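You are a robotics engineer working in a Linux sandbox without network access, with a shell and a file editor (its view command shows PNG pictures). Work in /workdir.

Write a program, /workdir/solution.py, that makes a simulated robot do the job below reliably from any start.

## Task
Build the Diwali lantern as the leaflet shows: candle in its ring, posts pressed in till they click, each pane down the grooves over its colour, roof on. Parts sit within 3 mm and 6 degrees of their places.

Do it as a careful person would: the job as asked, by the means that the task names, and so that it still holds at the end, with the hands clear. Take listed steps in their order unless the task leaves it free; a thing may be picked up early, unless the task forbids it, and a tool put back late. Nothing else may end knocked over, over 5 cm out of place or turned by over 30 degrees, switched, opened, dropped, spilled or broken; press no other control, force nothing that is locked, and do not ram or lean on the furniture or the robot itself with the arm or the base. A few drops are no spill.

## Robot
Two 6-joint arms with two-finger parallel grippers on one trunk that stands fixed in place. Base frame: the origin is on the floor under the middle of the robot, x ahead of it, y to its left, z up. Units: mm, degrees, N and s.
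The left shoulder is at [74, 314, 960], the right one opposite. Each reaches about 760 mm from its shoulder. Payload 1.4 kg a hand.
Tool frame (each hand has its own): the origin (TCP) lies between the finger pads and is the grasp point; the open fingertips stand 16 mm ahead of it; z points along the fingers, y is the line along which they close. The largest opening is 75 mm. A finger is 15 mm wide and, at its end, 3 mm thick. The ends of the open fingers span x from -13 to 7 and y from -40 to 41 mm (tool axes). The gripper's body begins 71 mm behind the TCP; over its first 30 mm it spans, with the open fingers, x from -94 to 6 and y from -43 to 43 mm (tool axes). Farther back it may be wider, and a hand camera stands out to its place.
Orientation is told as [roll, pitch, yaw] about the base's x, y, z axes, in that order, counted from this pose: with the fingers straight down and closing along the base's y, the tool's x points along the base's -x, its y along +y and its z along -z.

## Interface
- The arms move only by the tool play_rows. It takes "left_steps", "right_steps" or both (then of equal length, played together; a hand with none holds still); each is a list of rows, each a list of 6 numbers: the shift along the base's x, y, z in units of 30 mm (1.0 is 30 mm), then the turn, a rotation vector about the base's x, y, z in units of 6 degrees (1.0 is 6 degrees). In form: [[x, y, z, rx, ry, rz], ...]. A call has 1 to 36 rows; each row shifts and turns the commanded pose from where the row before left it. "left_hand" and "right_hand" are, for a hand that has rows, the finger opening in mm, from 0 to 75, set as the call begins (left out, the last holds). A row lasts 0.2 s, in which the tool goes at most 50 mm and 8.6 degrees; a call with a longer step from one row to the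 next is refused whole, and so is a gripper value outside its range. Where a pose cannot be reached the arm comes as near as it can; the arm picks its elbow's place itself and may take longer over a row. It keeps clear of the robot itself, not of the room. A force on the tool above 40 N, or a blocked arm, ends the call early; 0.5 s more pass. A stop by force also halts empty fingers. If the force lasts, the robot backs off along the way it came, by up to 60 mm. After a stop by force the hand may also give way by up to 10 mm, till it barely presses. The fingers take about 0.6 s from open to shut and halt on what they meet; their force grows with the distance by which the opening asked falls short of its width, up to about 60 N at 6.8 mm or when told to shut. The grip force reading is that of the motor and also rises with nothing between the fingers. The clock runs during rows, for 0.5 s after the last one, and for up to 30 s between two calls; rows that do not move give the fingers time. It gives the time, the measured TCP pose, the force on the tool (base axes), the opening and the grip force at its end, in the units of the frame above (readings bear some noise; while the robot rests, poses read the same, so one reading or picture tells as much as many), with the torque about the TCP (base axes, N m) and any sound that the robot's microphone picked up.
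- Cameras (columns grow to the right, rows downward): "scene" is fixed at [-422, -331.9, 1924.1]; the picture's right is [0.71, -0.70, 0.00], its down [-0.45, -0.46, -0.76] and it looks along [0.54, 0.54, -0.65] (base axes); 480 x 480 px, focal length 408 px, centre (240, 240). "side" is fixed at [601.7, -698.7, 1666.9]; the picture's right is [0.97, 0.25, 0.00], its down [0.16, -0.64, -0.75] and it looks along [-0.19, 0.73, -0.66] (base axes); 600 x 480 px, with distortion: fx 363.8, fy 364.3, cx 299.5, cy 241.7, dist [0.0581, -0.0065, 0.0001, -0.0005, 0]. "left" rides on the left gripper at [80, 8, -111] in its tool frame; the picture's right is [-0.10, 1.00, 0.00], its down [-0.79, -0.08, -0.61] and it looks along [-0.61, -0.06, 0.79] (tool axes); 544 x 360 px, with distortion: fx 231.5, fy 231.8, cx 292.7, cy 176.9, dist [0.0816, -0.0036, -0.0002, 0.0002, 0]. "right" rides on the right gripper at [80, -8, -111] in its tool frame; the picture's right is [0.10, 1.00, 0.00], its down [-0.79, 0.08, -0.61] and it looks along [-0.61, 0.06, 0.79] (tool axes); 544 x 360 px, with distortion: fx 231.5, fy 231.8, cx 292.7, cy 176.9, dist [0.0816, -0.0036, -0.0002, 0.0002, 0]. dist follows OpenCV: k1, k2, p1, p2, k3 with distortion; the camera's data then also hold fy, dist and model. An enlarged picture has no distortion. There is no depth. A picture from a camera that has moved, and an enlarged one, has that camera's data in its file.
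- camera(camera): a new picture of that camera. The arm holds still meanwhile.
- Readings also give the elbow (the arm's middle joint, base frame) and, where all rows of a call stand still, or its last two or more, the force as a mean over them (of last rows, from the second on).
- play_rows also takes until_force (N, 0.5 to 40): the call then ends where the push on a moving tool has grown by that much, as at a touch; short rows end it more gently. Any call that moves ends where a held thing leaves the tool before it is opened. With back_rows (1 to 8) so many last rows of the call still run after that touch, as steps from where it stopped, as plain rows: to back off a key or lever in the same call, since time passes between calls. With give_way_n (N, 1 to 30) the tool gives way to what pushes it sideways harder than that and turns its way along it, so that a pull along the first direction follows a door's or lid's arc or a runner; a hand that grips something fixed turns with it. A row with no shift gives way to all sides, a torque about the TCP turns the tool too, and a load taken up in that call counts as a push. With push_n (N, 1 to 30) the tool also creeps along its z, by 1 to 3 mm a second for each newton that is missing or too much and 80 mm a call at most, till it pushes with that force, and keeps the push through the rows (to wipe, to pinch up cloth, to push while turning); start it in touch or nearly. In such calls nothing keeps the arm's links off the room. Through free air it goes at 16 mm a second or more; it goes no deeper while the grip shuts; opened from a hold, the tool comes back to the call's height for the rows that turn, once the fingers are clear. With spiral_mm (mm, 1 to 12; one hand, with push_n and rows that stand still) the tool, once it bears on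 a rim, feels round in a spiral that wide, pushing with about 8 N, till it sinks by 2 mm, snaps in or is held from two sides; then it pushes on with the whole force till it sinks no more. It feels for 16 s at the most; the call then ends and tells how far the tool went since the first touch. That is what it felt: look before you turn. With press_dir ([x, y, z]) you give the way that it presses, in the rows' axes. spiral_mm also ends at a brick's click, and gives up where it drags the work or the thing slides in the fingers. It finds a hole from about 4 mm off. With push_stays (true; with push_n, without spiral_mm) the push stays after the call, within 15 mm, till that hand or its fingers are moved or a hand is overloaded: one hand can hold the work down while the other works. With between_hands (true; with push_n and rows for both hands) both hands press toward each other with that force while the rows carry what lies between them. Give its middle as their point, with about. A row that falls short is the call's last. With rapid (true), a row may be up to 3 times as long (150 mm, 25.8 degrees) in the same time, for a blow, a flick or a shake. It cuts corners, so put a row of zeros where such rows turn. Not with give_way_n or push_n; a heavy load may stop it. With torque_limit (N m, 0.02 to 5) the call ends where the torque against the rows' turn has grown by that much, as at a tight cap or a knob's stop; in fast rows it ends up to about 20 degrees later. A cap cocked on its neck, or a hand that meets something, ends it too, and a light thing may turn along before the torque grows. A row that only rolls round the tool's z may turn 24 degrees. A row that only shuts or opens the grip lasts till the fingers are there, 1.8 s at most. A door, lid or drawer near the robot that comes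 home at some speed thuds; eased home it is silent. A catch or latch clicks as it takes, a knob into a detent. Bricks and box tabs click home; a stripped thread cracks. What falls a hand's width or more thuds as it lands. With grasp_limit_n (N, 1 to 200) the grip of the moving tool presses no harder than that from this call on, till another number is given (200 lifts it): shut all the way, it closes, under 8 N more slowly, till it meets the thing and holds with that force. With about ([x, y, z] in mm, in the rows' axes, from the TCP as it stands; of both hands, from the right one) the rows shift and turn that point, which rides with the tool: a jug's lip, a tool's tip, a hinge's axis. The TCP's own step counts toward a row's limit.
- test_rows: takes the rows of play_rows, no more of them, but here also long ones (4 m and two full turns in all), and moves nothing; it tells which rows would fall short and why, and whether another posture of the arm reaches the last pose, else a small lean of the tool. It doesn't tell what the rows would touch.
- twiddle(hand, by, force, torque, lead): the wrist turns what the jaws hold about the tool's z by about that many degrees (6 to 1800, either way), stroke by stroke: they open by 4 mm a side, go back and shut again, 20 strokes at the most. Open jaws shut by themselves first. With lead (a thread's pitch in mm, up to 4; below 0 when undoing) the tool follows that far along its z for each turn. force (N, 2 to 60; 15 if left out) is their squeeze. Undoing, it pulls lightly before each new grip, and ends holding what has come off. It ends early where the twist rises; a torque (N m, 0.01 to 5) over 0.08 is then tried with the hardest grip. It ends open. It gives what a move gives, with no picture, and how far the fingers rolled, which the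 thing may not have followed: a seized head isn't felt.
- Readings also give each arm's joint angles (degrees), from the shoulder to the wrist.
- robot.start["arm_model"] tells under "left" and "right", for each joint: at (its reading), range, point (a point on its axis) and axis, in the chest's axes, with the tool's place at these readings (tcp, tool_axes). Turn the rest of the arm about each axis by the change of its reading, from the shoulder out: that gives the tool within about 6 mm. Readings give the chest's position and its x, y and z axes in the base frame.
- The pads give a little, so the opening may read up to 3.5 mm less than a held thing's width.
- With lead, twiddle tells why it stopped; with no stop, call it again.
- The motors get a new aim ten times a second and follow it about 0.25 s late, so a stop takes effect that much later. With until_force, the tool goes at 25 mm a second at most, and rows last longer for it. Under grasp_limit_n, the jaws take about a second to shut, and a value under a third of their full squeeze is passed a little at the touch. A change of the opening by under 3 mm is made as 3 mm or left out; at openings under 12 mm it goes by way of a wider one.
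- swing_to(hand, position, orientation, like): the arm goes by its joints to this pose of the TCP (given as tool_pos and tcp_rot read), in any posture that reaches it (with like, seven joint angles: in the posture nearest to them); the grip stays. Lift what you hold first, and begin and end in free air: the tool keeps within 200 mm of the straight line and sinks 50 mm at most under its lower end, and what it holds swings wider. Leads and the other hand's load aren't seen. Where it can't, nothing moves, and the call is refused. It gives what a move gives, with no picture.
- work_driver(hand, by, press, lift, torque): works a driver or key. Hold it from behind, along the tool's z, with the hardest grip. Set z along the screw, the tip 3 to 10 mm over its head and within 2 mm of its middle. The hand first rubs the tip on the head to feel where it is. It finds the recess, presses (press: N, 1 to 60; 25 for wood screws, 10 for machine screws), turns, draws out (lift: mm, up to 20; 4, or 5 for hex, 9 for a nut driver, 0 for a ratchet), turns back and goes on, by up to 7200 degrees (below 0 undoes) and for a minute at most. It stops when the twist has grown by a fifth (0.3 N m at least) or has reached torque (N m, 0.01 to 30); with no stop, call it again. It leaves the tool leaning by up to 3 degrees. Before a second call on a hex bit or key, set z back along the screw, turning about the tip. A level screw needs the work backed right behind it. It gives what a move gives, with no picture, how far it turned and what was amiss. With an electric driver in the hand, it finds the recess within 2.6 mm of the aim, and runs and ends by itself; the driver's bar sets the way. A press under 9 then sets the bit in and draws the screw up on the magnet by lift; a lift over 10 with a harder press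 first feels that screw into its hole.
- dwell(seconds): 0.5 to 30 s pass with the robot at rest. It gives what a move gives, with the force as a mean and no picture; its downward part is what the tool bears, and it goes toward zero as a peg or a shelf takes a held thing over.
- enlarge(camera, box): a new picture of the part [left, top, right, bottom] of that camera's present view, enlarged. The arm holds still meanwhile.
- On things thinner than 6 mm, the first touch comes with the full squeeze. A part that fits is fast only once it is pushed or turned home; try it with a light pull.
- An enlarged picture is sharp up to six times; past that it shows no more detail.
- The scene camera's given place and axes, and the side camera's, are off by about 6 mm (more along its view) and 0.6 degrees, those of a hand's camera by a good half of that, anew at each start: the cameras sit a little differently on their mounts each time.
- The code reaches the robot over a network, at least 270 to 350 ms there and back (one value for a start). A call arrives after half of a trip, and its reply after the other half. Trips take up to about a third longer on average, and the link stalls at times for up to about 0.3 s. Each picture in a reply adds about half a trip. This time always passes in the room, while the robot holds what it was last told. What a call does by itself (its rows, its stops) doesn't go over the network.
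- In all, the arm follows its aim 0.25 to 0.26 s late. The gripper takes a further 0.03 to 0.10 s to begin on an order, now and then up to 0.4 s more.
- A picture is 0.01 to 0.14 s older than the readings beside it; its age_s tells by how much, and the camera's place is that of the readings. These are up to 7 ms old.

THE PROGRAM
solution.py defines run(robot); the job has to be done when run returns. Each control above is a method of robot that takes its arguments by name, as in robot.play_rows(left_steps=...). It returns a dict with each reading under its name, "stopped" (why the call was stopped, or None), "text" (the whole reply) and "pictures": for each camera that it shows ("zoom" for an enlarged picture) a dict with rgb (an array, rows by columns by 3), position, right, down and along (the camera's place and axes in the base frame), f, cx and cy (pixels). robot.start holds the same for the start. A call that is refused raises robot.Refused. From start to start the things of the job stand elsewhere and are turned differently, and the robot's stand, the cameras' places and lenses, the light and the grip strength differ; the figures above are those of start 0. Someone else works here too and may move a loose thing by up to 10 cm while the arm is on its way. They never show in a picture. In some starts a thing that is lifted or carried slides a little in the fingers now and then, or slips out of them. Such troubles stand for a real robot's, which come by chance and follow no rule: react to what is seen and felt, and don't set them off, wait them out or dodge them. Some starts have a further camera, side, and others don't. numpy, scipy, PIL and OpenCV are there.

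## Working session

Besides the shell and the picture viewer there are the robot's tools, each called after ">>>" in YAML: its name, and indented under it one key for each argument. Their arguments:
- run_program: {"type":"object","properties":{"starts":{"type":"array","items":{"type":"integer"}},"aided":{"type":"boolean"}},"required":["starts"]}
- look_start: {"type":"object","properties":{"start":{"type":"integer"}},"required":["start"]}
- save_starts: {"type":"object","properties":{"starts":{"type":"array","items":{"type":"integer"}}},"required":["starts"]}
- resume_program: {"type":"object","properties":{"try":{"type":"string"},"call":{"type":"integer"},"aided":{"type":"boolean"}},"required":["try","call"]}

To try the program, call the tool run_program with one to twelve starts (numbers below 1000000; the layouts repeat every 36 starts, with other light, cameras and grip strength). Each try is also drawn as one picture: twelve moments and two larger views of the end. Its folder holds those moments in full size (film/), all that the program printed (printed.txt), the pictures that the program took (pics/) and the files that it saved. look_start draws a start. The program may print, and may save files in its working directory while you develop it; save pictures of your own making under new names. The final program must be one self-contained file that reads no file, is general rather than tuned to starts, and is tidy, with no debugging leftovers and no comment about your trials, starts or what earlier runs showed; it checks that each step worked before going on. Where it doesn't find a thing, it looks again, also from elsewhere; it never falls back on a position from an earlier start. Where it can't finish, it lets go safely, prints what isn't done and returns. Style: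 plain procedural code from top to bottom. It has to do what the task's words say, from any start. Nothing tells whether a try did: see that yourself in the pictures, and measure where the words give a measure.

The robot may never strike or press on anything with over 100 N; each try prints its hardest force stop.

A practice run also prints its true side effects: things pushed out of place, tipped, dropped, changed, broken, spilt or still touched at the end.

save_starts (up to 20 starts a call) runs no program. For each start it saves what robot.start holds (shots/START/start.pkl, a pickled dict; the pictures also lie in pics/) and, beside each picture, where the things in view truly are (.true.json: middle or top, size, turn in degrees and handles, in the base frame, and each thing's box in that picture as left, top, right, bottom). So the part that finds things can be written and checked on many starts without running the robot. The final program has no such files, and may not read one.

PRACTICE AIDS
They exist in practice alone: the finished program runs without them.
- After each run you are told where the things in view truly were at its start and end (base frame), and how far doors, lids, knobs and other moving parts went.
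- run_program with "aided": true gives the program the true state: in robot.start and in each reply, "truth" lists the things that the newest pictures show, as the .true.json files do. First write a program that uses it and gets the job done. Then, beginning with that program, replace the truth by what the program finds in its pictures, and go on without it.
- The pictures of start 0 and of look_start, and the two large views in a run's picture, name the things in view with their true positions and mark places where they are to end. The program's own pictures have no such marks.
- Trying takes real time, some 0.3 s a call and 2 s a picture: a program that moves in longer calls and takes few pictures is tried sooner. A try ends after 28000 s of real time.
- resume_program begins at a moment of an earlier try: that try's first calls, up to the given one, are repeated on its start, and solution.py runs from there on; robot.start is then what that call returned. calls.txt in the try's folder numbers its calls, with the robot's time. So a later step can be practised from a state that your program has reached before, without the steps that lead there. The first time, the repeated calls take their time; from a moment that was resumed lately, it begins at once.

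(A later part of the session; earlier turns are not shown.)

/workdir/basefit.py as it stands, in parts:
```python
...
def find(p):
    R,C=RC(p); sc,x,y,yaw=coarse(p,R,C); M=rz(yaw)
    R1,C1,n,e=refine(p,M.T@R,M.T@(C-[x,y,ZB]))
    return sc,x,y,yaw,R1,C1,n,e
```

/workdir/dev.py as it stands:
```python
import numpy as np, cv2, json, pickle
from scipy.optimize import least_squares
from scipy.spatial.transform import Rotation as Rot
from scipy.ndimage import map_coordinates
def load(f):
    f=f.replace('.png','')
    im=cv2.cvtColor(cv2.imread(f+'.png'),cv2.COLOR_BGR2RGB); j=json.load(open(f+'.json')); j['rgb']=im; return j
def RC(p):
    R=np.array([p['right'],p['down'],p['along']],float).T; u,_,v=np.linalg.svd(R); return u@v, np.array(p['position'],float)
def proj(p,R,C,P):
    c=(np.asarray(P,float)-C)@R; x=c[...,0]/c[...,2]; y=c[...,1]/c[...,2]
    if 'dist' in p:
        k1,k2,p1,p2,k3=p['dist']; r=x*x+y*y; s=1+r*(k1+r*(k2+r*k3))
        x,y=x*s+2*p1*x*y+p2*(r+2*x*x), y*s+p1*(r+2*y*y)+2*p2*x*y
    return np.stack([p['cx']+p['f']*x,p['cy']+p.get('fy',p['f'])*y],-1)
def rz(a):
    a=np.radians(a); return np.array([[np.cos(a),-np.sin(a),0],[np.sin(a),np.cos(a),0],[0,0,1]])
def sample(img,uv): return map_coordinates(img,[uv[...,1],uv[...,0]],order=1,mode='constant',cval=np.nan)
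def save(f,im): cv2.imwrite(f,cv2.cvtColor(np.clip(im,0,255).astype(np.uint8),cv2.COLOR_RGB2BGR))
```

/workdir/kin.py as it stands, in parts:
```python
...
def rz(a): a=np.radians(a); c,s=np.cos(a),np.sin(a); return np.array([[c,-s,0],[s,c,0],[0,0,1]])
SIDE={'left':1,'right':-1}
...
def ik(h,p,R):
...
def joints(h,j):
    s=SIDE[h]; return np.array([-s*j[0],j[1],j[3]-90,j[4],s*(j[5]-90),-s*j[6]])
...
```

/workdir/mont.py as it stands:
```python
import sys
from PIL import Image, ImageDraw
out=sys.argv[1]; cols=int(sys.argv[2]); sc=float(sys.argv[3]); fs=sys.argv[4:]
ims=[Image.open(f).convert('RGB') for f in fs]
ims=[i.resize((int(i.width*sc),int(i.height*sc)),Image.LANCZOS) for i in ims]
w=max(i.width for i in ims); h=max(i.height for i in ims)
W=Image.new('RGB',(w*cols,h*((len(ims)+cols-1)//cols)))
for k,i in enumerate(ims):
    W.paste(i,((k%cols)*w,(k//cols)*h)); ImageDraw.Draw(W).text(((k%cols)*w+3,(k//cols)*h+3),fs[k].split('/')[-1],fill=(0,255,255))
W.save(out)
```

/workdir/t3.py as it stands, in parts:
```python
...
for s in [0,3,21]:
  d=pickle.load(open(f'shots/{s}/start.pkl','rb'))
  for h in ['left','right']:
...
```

```bash
cd /workdir; cat > t9.py <<'EOF'
import pickle,sys,numpy as np
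L=pickle.load(open(sys.argv[1]+'/log.pkl','rb'))
prev={}
for i,l in enumerate(L[1:]):
    r=l['r']; h=l['h']; T=l.get('truth') or r.get('truth') or []
    ch=[]
    for t in T:
        k=t['name'][:4]+t['name'][-4:]; v=(tuple(t['centre']),t.get('yaw'),t.get('tilt'))
        if v not in prev.setdefault(k,set()):
            prev[k].add(v)
            if i>3 and 'cloth' not in t['name'] and 'board' not in t['name']: ch.append((k,v))
    if ch or r['stopped'] or 'sound' in r['text'] or 'heard' in r['text']: print(i,h,'P' if 'pic' in l else ' ',r['time_s'],r[h+'_tool_pos'],r[h+'_grip_width'],r['stopped'],ch,[x for x in r['text'].split('\n') if not x.startswith(('left_','right_','chest','time_s','left joints','right joints'))])
EOF
python3 t9.py runs/007_start6; python3 mont.py v/a.png 4 0.9 $(ls runs/007_start6/pics/0*.png | grep -v 000_ | head -20)
```

```text
10 right   17.2 [342.4, -237.5, 840.4] 56.2 None [('pinkpane', ((346.0, -238.0, 808.0), -89.0, 1))] []
12 right   19.9 [342.9, -237.9, 881.0] 56.2 None [('pinkpane', ((345.0, -238.0, 848.0), -89.0, 1))] []
16 right   23.2 [351.9, -236.7, 846.9] 56.2 None [('pinkpane', ((356.0, -236.0, 815.0), -89.0, 2))] []
17 right   24.4 [350.9, -236.5, 845.0] 56.2 None [('pinkpane', ((356.0, -236.0, 813.0), -89.0, 3))] []
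18 right   25.4 [349.6, -236.2, 843.0] 56.2 None [('pinkpane', ((356.0, -237.0, 811.0), -89.0, 3))] []
19 right P 25.4 [349.6, -236.2, 843.0] 56.2 None [('pinkpane', ((356.0, -237.0, 811.0), -89.0, 4))] []
20 right   27.6 [337.3, -239.0, 840.8] 75.0 None [('pinkpane', ((101.0, -521.0, 75.0), 122.0, 78))] ['heard: thud, thud']
21 right   29.9 [342.1, -238.1, 910.6] 75.0 None [('pinkpane', ((-42.0, -656.0, 1.0), -164.0, 90))] []
30 right   42.6 [435.7, -373.5, 964.3] 21.0 None [('lantroof', ((440.0, -373.0, 944.0), -66.0, 1))] []
31 right P 42.6 [435.7, -373.5, 964.3] 21.0 None [('lantroof', ((440.0, -374.0, 944.0), -66.0, 1))] []
32 right   49.9 [439.9, -173.1, 1012.0] 21.0 None [('lantroof', ((453.0, -159.0, 1007.0), -25.0, 64))] []
34 left   55.2 [437.4, 63.5, 1079.3] 75.0 None [('lantroof', ((452.0, -159.0, 1007.0), -25.0, 64))] []
38 right   59.9 [435.4, -174.5, 1004.5] 21.0 None [('lantroof', ((452.0, -169.0, 994.0), -47.0, 52))] []
41 right   67.5 [439.0, -173.1, 1023.3] 21.0 None [('lantroof', ((443.0, -175.0, 1003.0), -56.0, 1))] []
42 left P 67.5 [437.4, 62.8, 1079.3] 75.0 None [('lantroof', ((443.0, -174.0, 1003.0), -56.0, 1))] []
44 right   72.1 [486.4, -363.6, 908.1] 21.0 None [('greepane', ((500.0, -243.0, 810.0), -90.0, 10)), ('lantroof', ((492.0, -361.0, 889.0), -65.0, 6))] []
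45 right   74.6 [499.6, -371.2, 856.3] 24.5 stopped in row 7 (right hand): the force on the tool passed its limit at 56 N (the readings are from after the stop); the commanded pose is now the measured one [('greepane', ((499.0, -242.0, 810.0), -90.0, 9)), ('lantroof', ((512.0, -359.0, 835.0), -45.0, 42))] ['stops so far: 1, the hardest at 56 N', 'stopped in row 7 (right hand): the force on the tool passed its limit at 56 N (the readings are from after the stop); the commanded pose is now the measured one']
46 right   75.8 [500.8, -371.3, 854.8] 24.8 None [('greepane', ((500.0, -241.0, 809.0), -90.0, 9)), ('lantroof', ((514.0, -358.0, 835.0), -45.0, 41))] ['stops so far: 1, the hardest at 56 N']
47 right   77.8 [494.1, -389.1, 852.8] 74.8 None [('greepane', ((500.0, -240.0, 809.0), -90.0, 8)), ('lantroof', ((514.0, -355.0, 833.0), -44.0, 46)), ('roti box', ((615.0, -400.0, 550.0), -90.0, 0))] ['stops so far: 1, the hardest at 56 N']
48 right   79.9 [419.9, -373.1, 1013.4] 75.0 None [('greepane', ((499.0, -240.0, 809.0), -90.0, 7)), ('lantroof', ((513.0, -355.0, 833.0), -42.0, 47))] ['stops so far: 1, the hardest at 56 N']
59 left   93.0 [397.4, 100.3, 847.7] 19.2 None [('lantpost', ((401.0, 100.0, 818.0), -90.0, 0))] ['stops so far: 1, the hardest at 56 N']
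61 left   95.8 [394.1, 103.8, 888.2] 19.2 None [('lantpost', ((396.0, 103.0, 858.0), -90.0, 2))] ['stops so far: 1, the hardest at 56 N']
62 left P 95.8 [394.1, 103.8, 888.2] 19.2 None [('lantpost', ((397.0, 103.0, 858.0), -90.0, 2))] ['stops so far: 1, the hardest at 56 N']
63 left   97.6 [395.2, 3.7, 928.7] 19.2 None [('lantpost', ((398.0, 3.0, 898.0), -90.0, 1))] ['stops so far: 1, the hardest at 56 N']
66 left   100.0 [396.0, 3.6, 1000.3] 19.2 None [('lantpost', ((398.0, 3.0, 970.0), -90.0, 1))] ['stops so far: 1, the hardest at 56 N']
67 right   104.5 [478.4, -72.9, 994.8] 74.5 None [('lantpost', ((389.0, 25.0, 968.0), -89.0, 5))] ['stops so far: 1, the hardest at 56 N']
68 right P 104.5 [478.4, -72.9, 994.8] 74.5 None [('lantpost', ((389.0, 26.0, 968.0), -89.0, 5))] ['stops so far: 1, the hardest at 56 N']
69 right P 104.5 [478.4, -72.9, 994.8] 74.5 None [('lantpost', ((388.0, 26.0, 968.0), -89.0, 5))] ['stops so far: 1, the hardest at 56 N']
```

View /workdir/v/a.png

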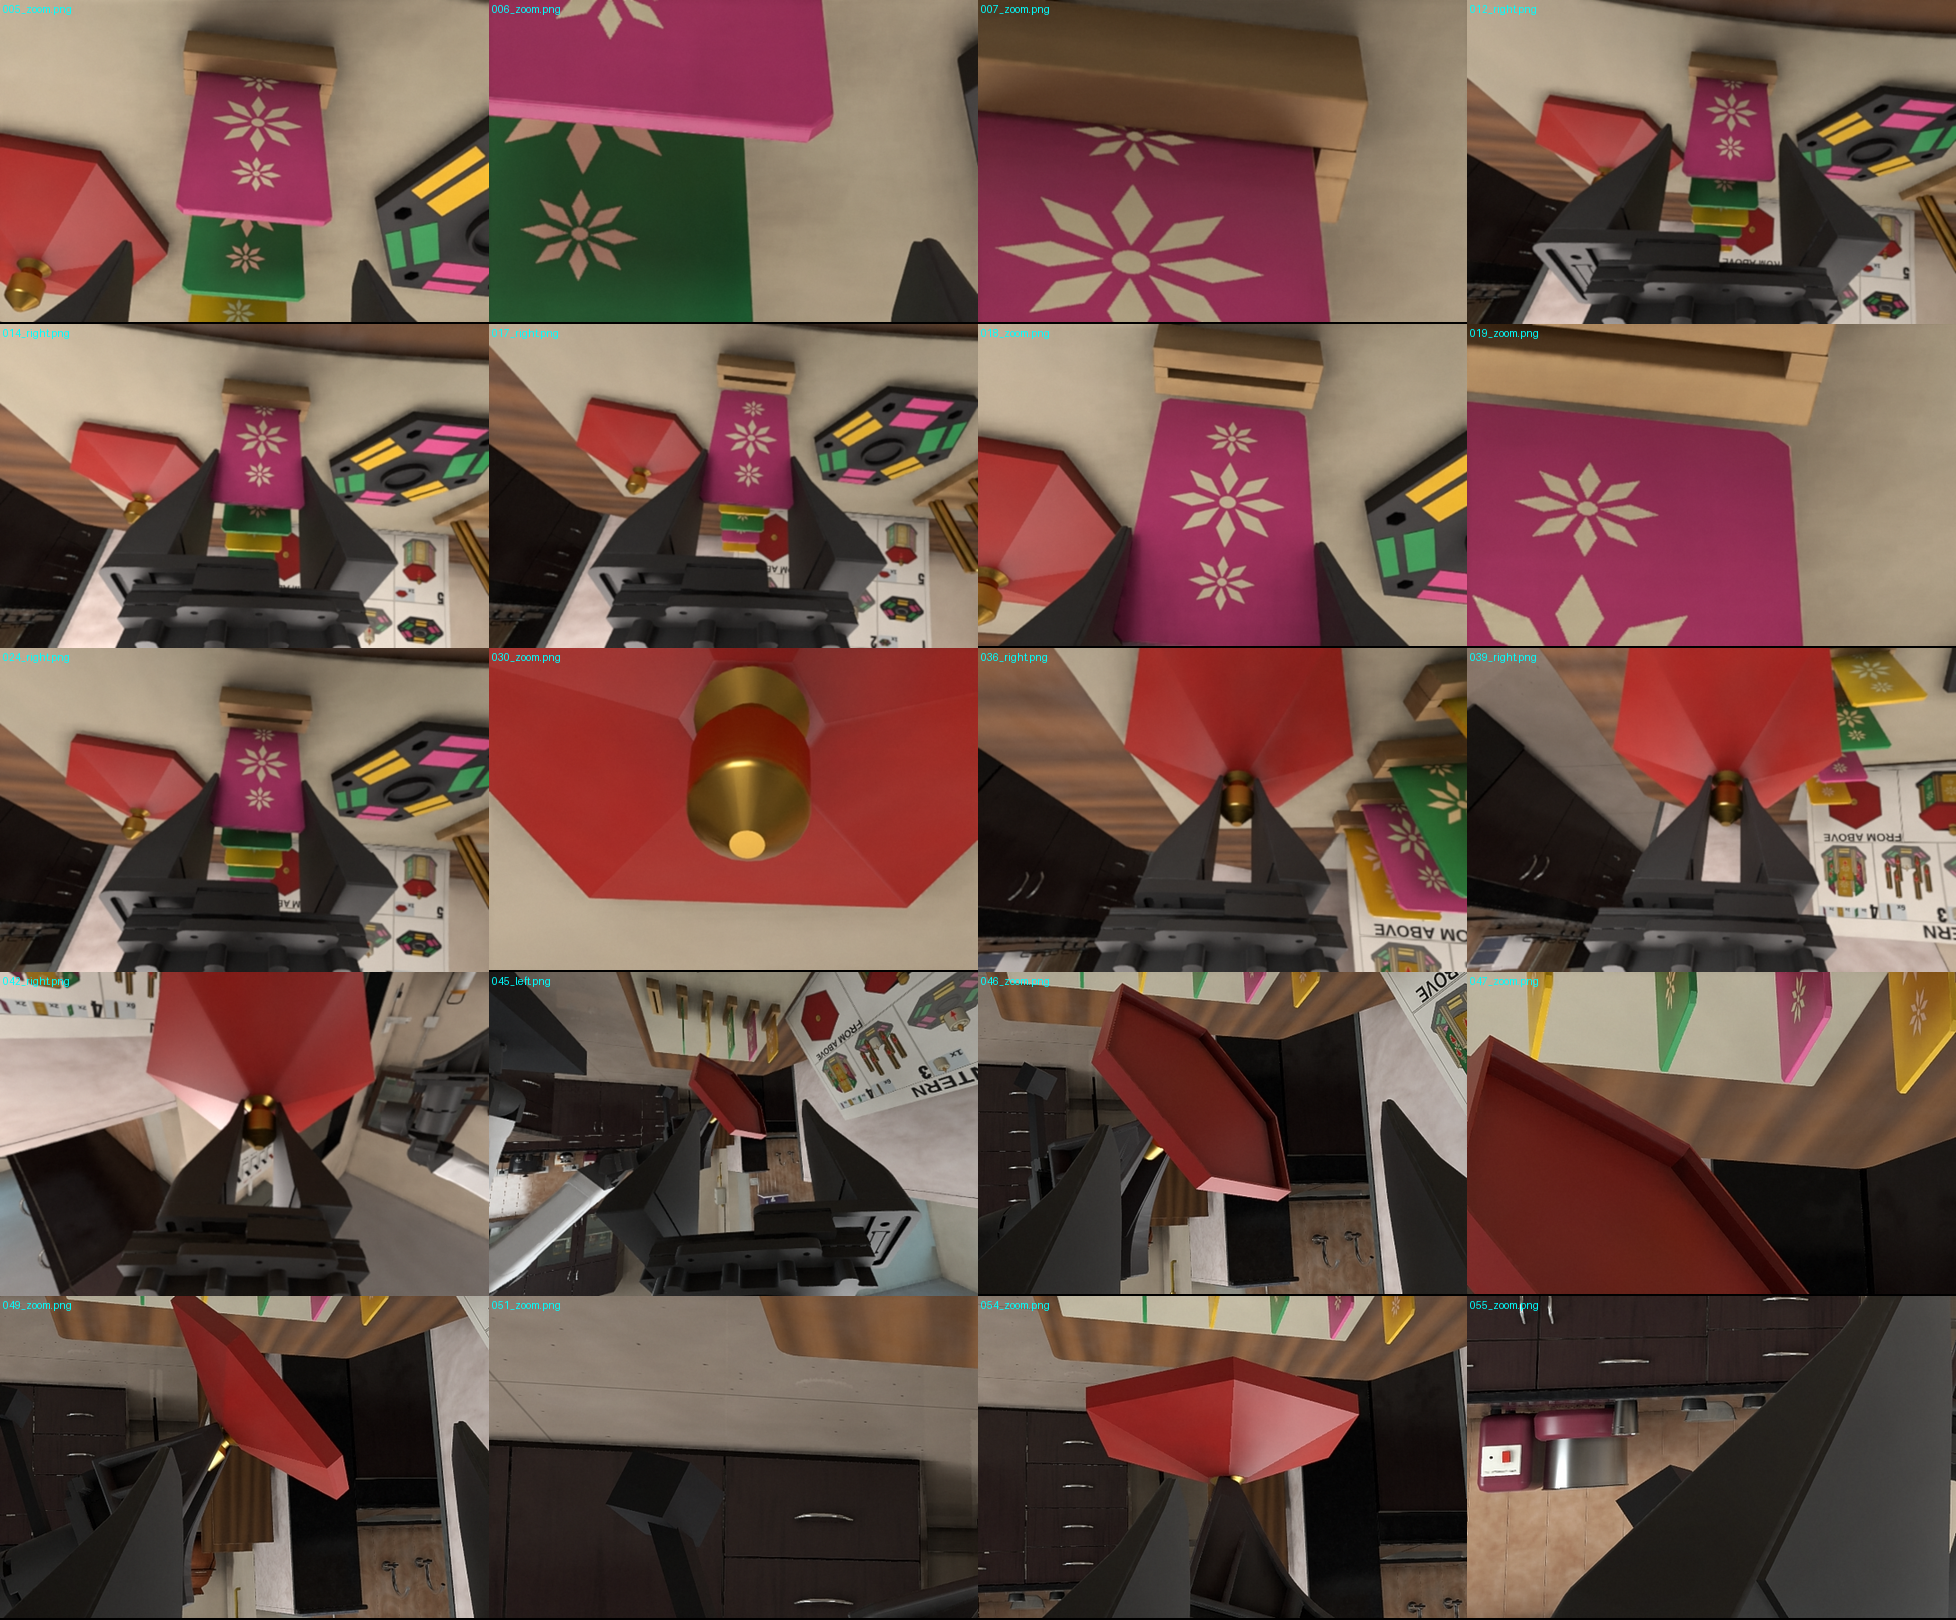

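```bash
cd /workdir; python3 mont.py v/a.png 4 0.9 $(ls runs/007_start6/pics/0*.png | grep -v 000_ | tail -n +21)
```

```text
(no output)
```

View /workdir/v/a.png

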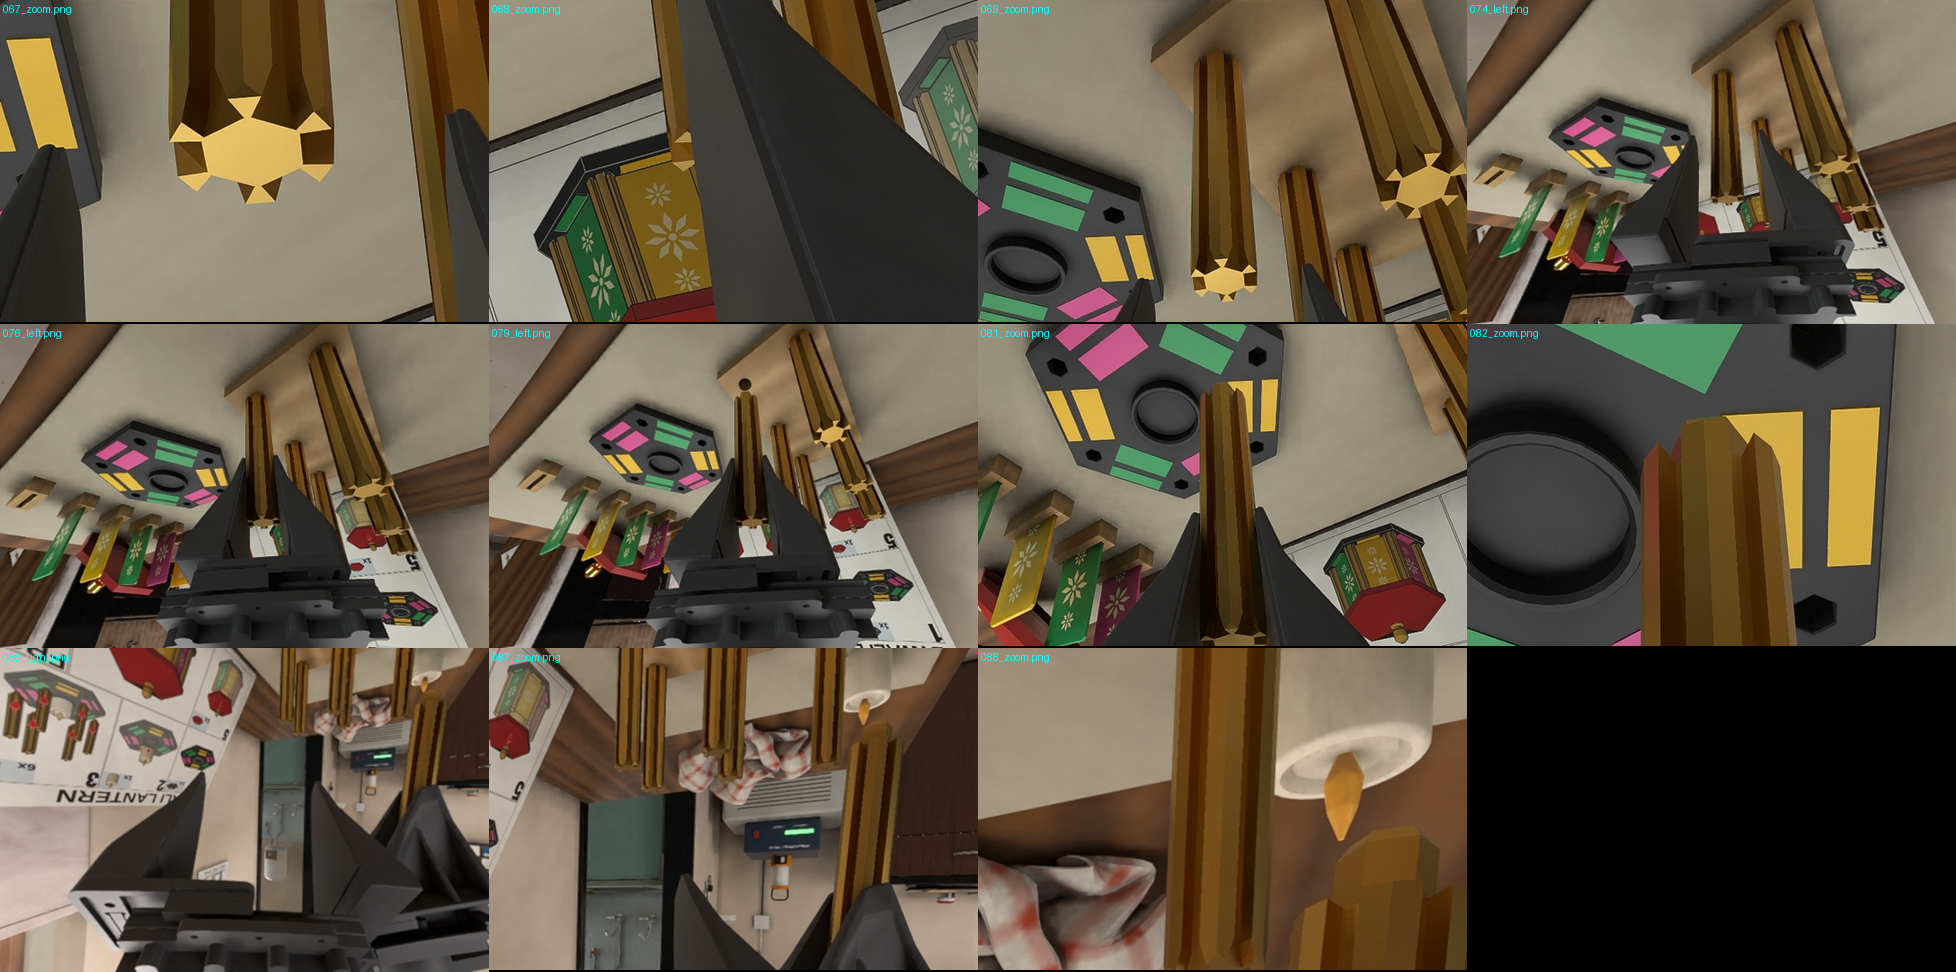

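```bash
cd /workdir; cat > t10.py <<'EOF'
from basefit import *
np.set_printoptions(suppress=True,linewidth=200,precision=2)
d='runs/007_start6/pics/'
def truepose(f):
    p=load(d+f); Rr,Cr=RC(p); sc,x,y,yaw,R,C,n,e=find(p); y0=-63+60*round((yaw+63)/60); M=rz(y0); print(f,sc,n,e)
    return M@R,M@C+[428,-64,767],Rr,Cr
R,C,Rr,Cr=truepose('074_left'); E=R@Rr.T; t=C-E@Cr
p=load(d+'067_zoom'); R,C=RC(p); R=E@R; C=E@C+t
def rect(p,R,C,O,U,V,n,m,s,grid):
    a,b=np.meshgrid((np.arange(n)-n/2)*s,(np.arange(m)-m/2)*s); uv=proj(p,R,C,np.array(O)+a[...,None]*np.array(U)+b[...,None]*np.array(V)).astype(np.float32)
    o=cv2.remap(p['rgb'],uv[...,0],uv[...,1],cv2.INTER_CUBIC); o=(255*(o/255.)**.6).astype(np.uint8); g=int(grid/s+.5)
    o[(m//2)%g::g,::4]=(0,255,255); o[::4,(n//2)%g::g]=(0,255,255); o[m//2,::2]=(255,0,0); o[::2,n//2]=(255,0,0); return o
# locate top centre
for z in (879,881):
    u=np.array([(281-p['cx'])/p['f'],(167-p['cy'])/p['f'],1])@R.T; P=C+u*(z-C[2])/u[2]; print(P)
u=np.array([(281-p['cx'])/p['f'],(167-p['cy'])/p['f'],1])@R.T; P=C+u*(878-C[2])/u[2]; print(C)
A=rect(p,R,C,P,[1,0,0],[0,1,0],700,700,.04,2)
g=(C-P)[:2]; g/=np.linalg.norm(g)
n=rz(-30)@[-1,0,0]
B=rect(p,R,C,P+n*10+[0,0,-8],np.cross(n,[0,0,1]),[0,0,-1],700,700,.04,2)
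p=load(d+'082_zoom')
save('v/a.png',np.hstack([A,B,cv2.resize((255*(p['rgb'][:,130:400]/255.)**.6).astype(np.uint8),(525,700),interpolation=cv2.INTER_CUBIC)]))
EOF
python3 t10.py
```

```text
074_left 0.5043853 197 0.11282928062662398
[398.14  95.55 879.  ]
[396.1   96.94 881.  ]
[304.75 159.05 970.61]
```

View /workdir/v/a.png

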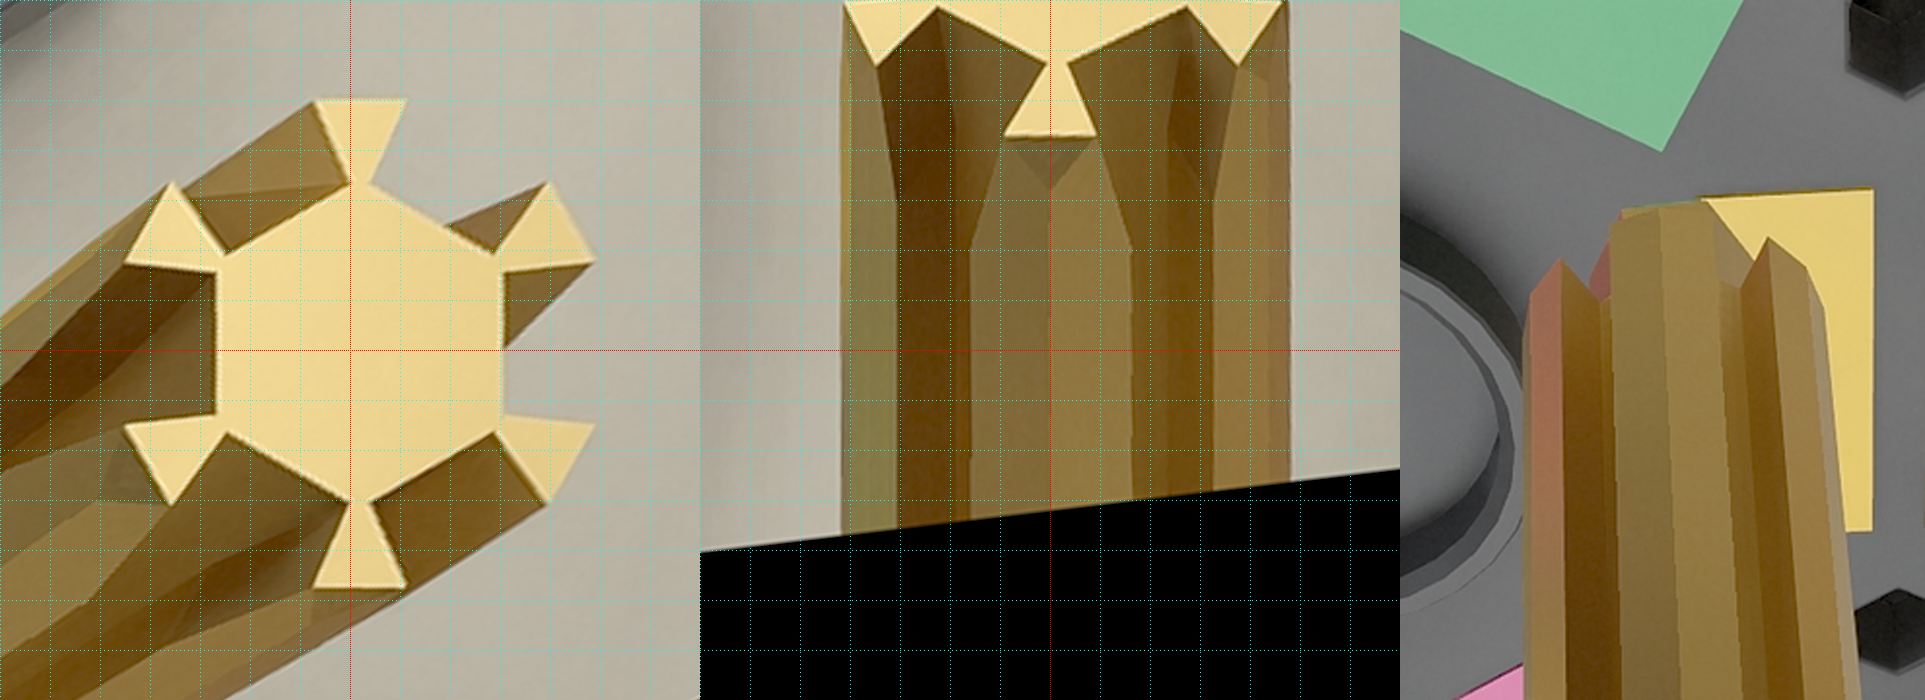

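```bash
cd /workdir; cat > t4.py <<'EOF'
from kin import *
import pickle
np.set_printoptions(suppress=True,linewidth=220,precision=1)
L=pickle.load(open(f'runs/005_start0/log.pkl','rb'))
q0=ik('left',*L[2]['cmd'])
for j in [0,1,2,3]:
    X=[l for l in L if l['tag']=='j%d'%j]
    Q=np.array([joints('left',l['r']['left_joint angles'])-q0 for l in X])
    if j==0: print('cmd',np.array([ik('left',*l['cmd'])[j]-q0[j] for l in X]))
    print(j); print(Q.T if j in (0,1) else Q.T[[j]])
np.set_printoptions(precision=2)
# lag after long moves
for s in [0,6,19,26]:
    L=pickle.load(open(f'runs/006_start{s}/log.pkl','rb'))
    for h in SIDE:
        X=[l for l in L[1:] if l['h']==h and 'pic' in l]; Q=np.array([joints(h,l['r'][h+'_joint angles']) for l in X]); Cq=np.array([ik(h,*l['cmd']) for l in X])
        lag=(Cq-Q)[1:]; sg=np.diff(Q,axis=0)
        print(s,h,'+',np.array([lag[sg[:,j]>2,j].mean() for j in range(6)]),np.array([lag[sg[:,j]>2,j].std() for j in range(6)]),'-',np.array([lag[sg[:,j]<-2,j].mean() for j in range(6)]),np.array([lag[sg[:,j]<-2,j].std() for j in range(6)]))
EOF
python3 t4.py
```

```text
cmd [ 0.3  0.6  0.9  1.2  1.5  2.   3.   2.7  2.4  2.1  1.8  1.5  1.2  0.9  0.6  0.3 -0.  -1.  -2.  -3.  -0. ]
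0
[[ 0.   0.3  0.5  0.8  1.2  1.6  2.6  2.5  2.4  2.2  1.8  1.5  1.2  0.9  0.6  0.4  0.  -1.  -1.9 -3.  -0.5]
 [-0.1 -0.2 -0.1 -0.  -0.  -0.  -0.  -0.  -0.  -0.  -0.  -0.  -0.  -0.  -0.  -0.  -0.  -0.  -0.  -0.1 -0.1]
 [-0.8 -0.8 -0.7 -0.7 -0.3 -0.3 -0.3 -0.3 -0.3 -0.3 -0.3 -0.3 -0.3 -0.3 -0.3 -0.3 -0.4 -0.3 -0.3 -0.3 -0.3]
 [ 0.7  0.7  0.6  0.6  0.   0.1  0.1  0.1  0.1  0.1  0.1  0.1  0.1  0.1  0.1  0.1  0.1  0.1  0.2  0.2 -0.1]
 [-0.1  0.   0.   0.   0.   0.   0.   0.   0.   0.   0.   0.   0.   0.   0.   0.   0.   0.  -0.1 -0.1  0. ]
 [ 0.  -0.1 -0.1 -0.1 -0.1 -0.1 -0.1 -0.2 -0.1  0.  -0.1 -0.1 -0.1 -0.1 -0.1 -0.1 -0.1 -0.1 -0.1 -0.2 -0.2]]
1
[[-0.4 -0.4 -0.4 -0.4 -0.4 -0.4 -0.2 -0.2 -0.2 -0.2 -0.2 -0.3 -0.3 -0.2 -0.2 -0.2 -0.3 -0.2 -0.2 -0.2 -0.2]
 [-0.   0.3  0.4  0.8  1.1  1.6  2.6  2.6  2.6  2.5  2.6  2.4  2.4  1.8  1.7  1.5  1.1 -0.  -0.8 -1.8 -0.5]
 [-0.2 -0.2 -0.2 -0.2 -0.2 -0.2 -0.2 -0.2 -0.2  0.  -0.1 -0.1 -0.1 -0.1 -0.1 -0.1 -0.1 -0.1 -0.2 -0.2 -0.2]
 [-0.1  0.1  0.   0.   0.1 -0.1  0.   0.1  0.1 -0.3 -0.1 -0.1  0.1 -0.2  0.   0.   0.  -0.1  0.1  0.1  0.2]
 [ 0.   0.   0.   0.   0.   0.  -0.1 -0.1 -0.1  0.1  0.   0.1  0.1  0.   0.   0.   0.1  0.   0.   0.   0. ]
 [-0.2 -0.2 -0.2 -0.2 -0.2 -0.2 -0.1 -0.2 -0.2 -0.2 -0.2 -0.2 -0.2 -0.2 -0.2 -0.2 -0.2 -0.2 -0.2 -0.2 -0.2]]
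2
[[ 0.1  0.2  0.6  0.9  1.3  1.7  2.7  2.7  2.6  2.2  2.   1.7  1.3  1.1  0.8  0.8 -0.1 -1.1 -1.8 -2.8 -0.3]]
3
[[-0.1  0.   0.1  1.2  1.3  1.7  2.8  2.9  2.6  2.3  2.1  2.   1.5  1.4  1.2  1.   0.1 -0.6 -1.6 -2.9 -0.3]]
0 left + [0.32 0.6  0.2  0.35 0.39 0.43] [0.1  0.17 0.21 0.19 0.17 0.17] - [-0.03 -0.45 -0.51 -0.05 -0.47 -0.45] [0.11 0.14 0.25 0.17 0.14 0.18]
0 right + [0.21 0.79 0.34 0.63 0.45 0.41] [0.1  0.23 0.14 0.35 0.06 0.19] - [-0.17 -0.71 -0.85 -0.16 -0.37 -0.37] [0.08 0.14 0.38 0.23 0.16 0.09]
6 left + [0.17 0.61 0.43 0.43 0.34 0.21] [0.15 0.44 0.27 0.34 0.13 0.13] - [-0.3  -0.65 -0.65 -0.32 -0.37 -0.34] [0.11 0.27 0.56 0.18 0.21 0.21]
6 right + [0.33 0.41 0.24 0.24 0.35 0.35] [0.15 0.28 0.31 0.22 0.14 0.27] - [-0.2  -0.49 -0.24 -0.02 -0.32 -0.32] [0.18 0.25 0.51 0.34 0.14 0.27]
19 left + [0.08 0.46 0.34 0.15 0.29 0.29] [0.14 0.17 0.14 0.22 0.15 0.16] - [-0.26 -0.43 -0.29 -0.15 -0.27 -0.45] [0.14 0.11 0.31 0.31 0.13 0.16]
19 right + [0.2  0.46 0.25 0.48 0.3  0.36] [0.16 0.15 0.33 0.24 0.16 0.18] - [-0.22 -0.57 -0.49 -0.16 -0.25 -0.4 ] [0.11 0.25 0.25 0.27 0.15 0.13]
26 left + [0.16 0.64 0.41 0.17 0.24 0.33] [0.14 0.27 0.33 0.33 0.24 0.22] - [-0.22 -0.68 -0.42 -0.36 -0.38 -0.23] [0.11 0.22 0.49 0.33 0.16 0.19]
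26 right + [0.27 0.52 0.33 0.25 0.36 0.33] [0.15 0.16 0.24 0.16 0.19 0.17] - [-0.21 -0.76 -0.45 -0.34 -0.49 -0.24] [0.13 0.16 0.21 0.16 0.17 0.16]
```

```bash
cd /workdir; cat > t11.py <<'EOF'
from dev import *
o=[]
for f in ['runs/003_start0/pics/007_left','runs/004_start0/pics/025_left']:
    p=load(f); im=cv2.resize((255*(p['rgb'][130:360,110:510]/255.)**.55).astype(np.uint8),None,fx=4,fy=4,interpolation=cv2.INTER_CUBIC)
    for u in range(120,510,20): im[::6,(u-110)*4+2]=(0,255,255); cv2.putText(im,str(u),((u-110)*4-12,12),0,.4,(255,0,0))
    for v in range(140,360,20): im[(v-130)*4+2,::6]=(0,255,255); cv2.putText(im,str(v),(0,(v-130)*4),0,.4,(255,0,0))
    o.append(im[:760])
save('v/a.png',np.vstack(o))
for s in range(0,36,3):
    d=pickle.load(open(f'shots/{s}/start.pkl','rb'))
    print(s,[(d['pictures'][h]['rgb'].shape[:2],d['pictures'][h]['f'],d['pictures'][h]['cx'],d['pictures'][h]['cy'],d['pictures'][h].get('dist',[0])[0]) for h in ['left','right']])
EOF
python3 t11.py | sed 's/np.float64//g'
```

```text
0 [((360, 544), 231.5, 292.7, 176.9, (0.0816)), ((360, 544), 231.5, 292.7, 176.9, (0.0816))]
3 [((360, 544), 231.5, 292.7, 176.9, (0.0816)), ((360, 544), 231.5, 292.7, 176.9, (0.0816))]
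6 [((360, 544), 231.5, 292.7, 176.9, (0.0816)), ((360, 544), 231.5, 292.7, 176.9, (0.0816))]
9 [((360, 544), 231.5, 292.7, 176.9, (0.0816)), ((360, 544), 231.5, 292.7, 176.9, (0.0816))]
12 [((360, 544), 231.5, 292.7, 176.9, (0.0816)), ((360, 544), 231.5, 292.7, 176.9, (0.0816))]
15 [((360, 544), 231.5, 292.7, 176.9, (0.0816)), ((360, 544), 231.5, 292.7, 176.9, (0.0816))]
18 [((360, 544), 231.5, 292.7, 176.9, (0.0816)), ((360, 544), 231.5, 292.7, 176.9, (0.0816))]
21 [((360, 544), 231.5, 292.7, 176.9, (0.0816)), ((360, 544), 231.5, 292.7, 176.9, (0.0816))]
24 [((360, 544), 231.5, 292.7, 176.9, (0.0816)), ((360, 544), 231.5, 292.7, 176.9, (0.0816))]
27 [((360, 544), 231.5, 292.7, 176.9, (0.0816)), ((360, 544), 231.5, 292.7, 176.9, (0.0816))]
30 [((360, 544), 231.5, 292.7, 176.9, (0.0816)), ((360, 544), 231.5, 292.7, 176.9, (0.0816))]
33 [((360, 544), 231.5, 292.7, 176.9, (0.0816)), ((360, 544), 231.5, 292.7, 176.9, (0.0816))]
```

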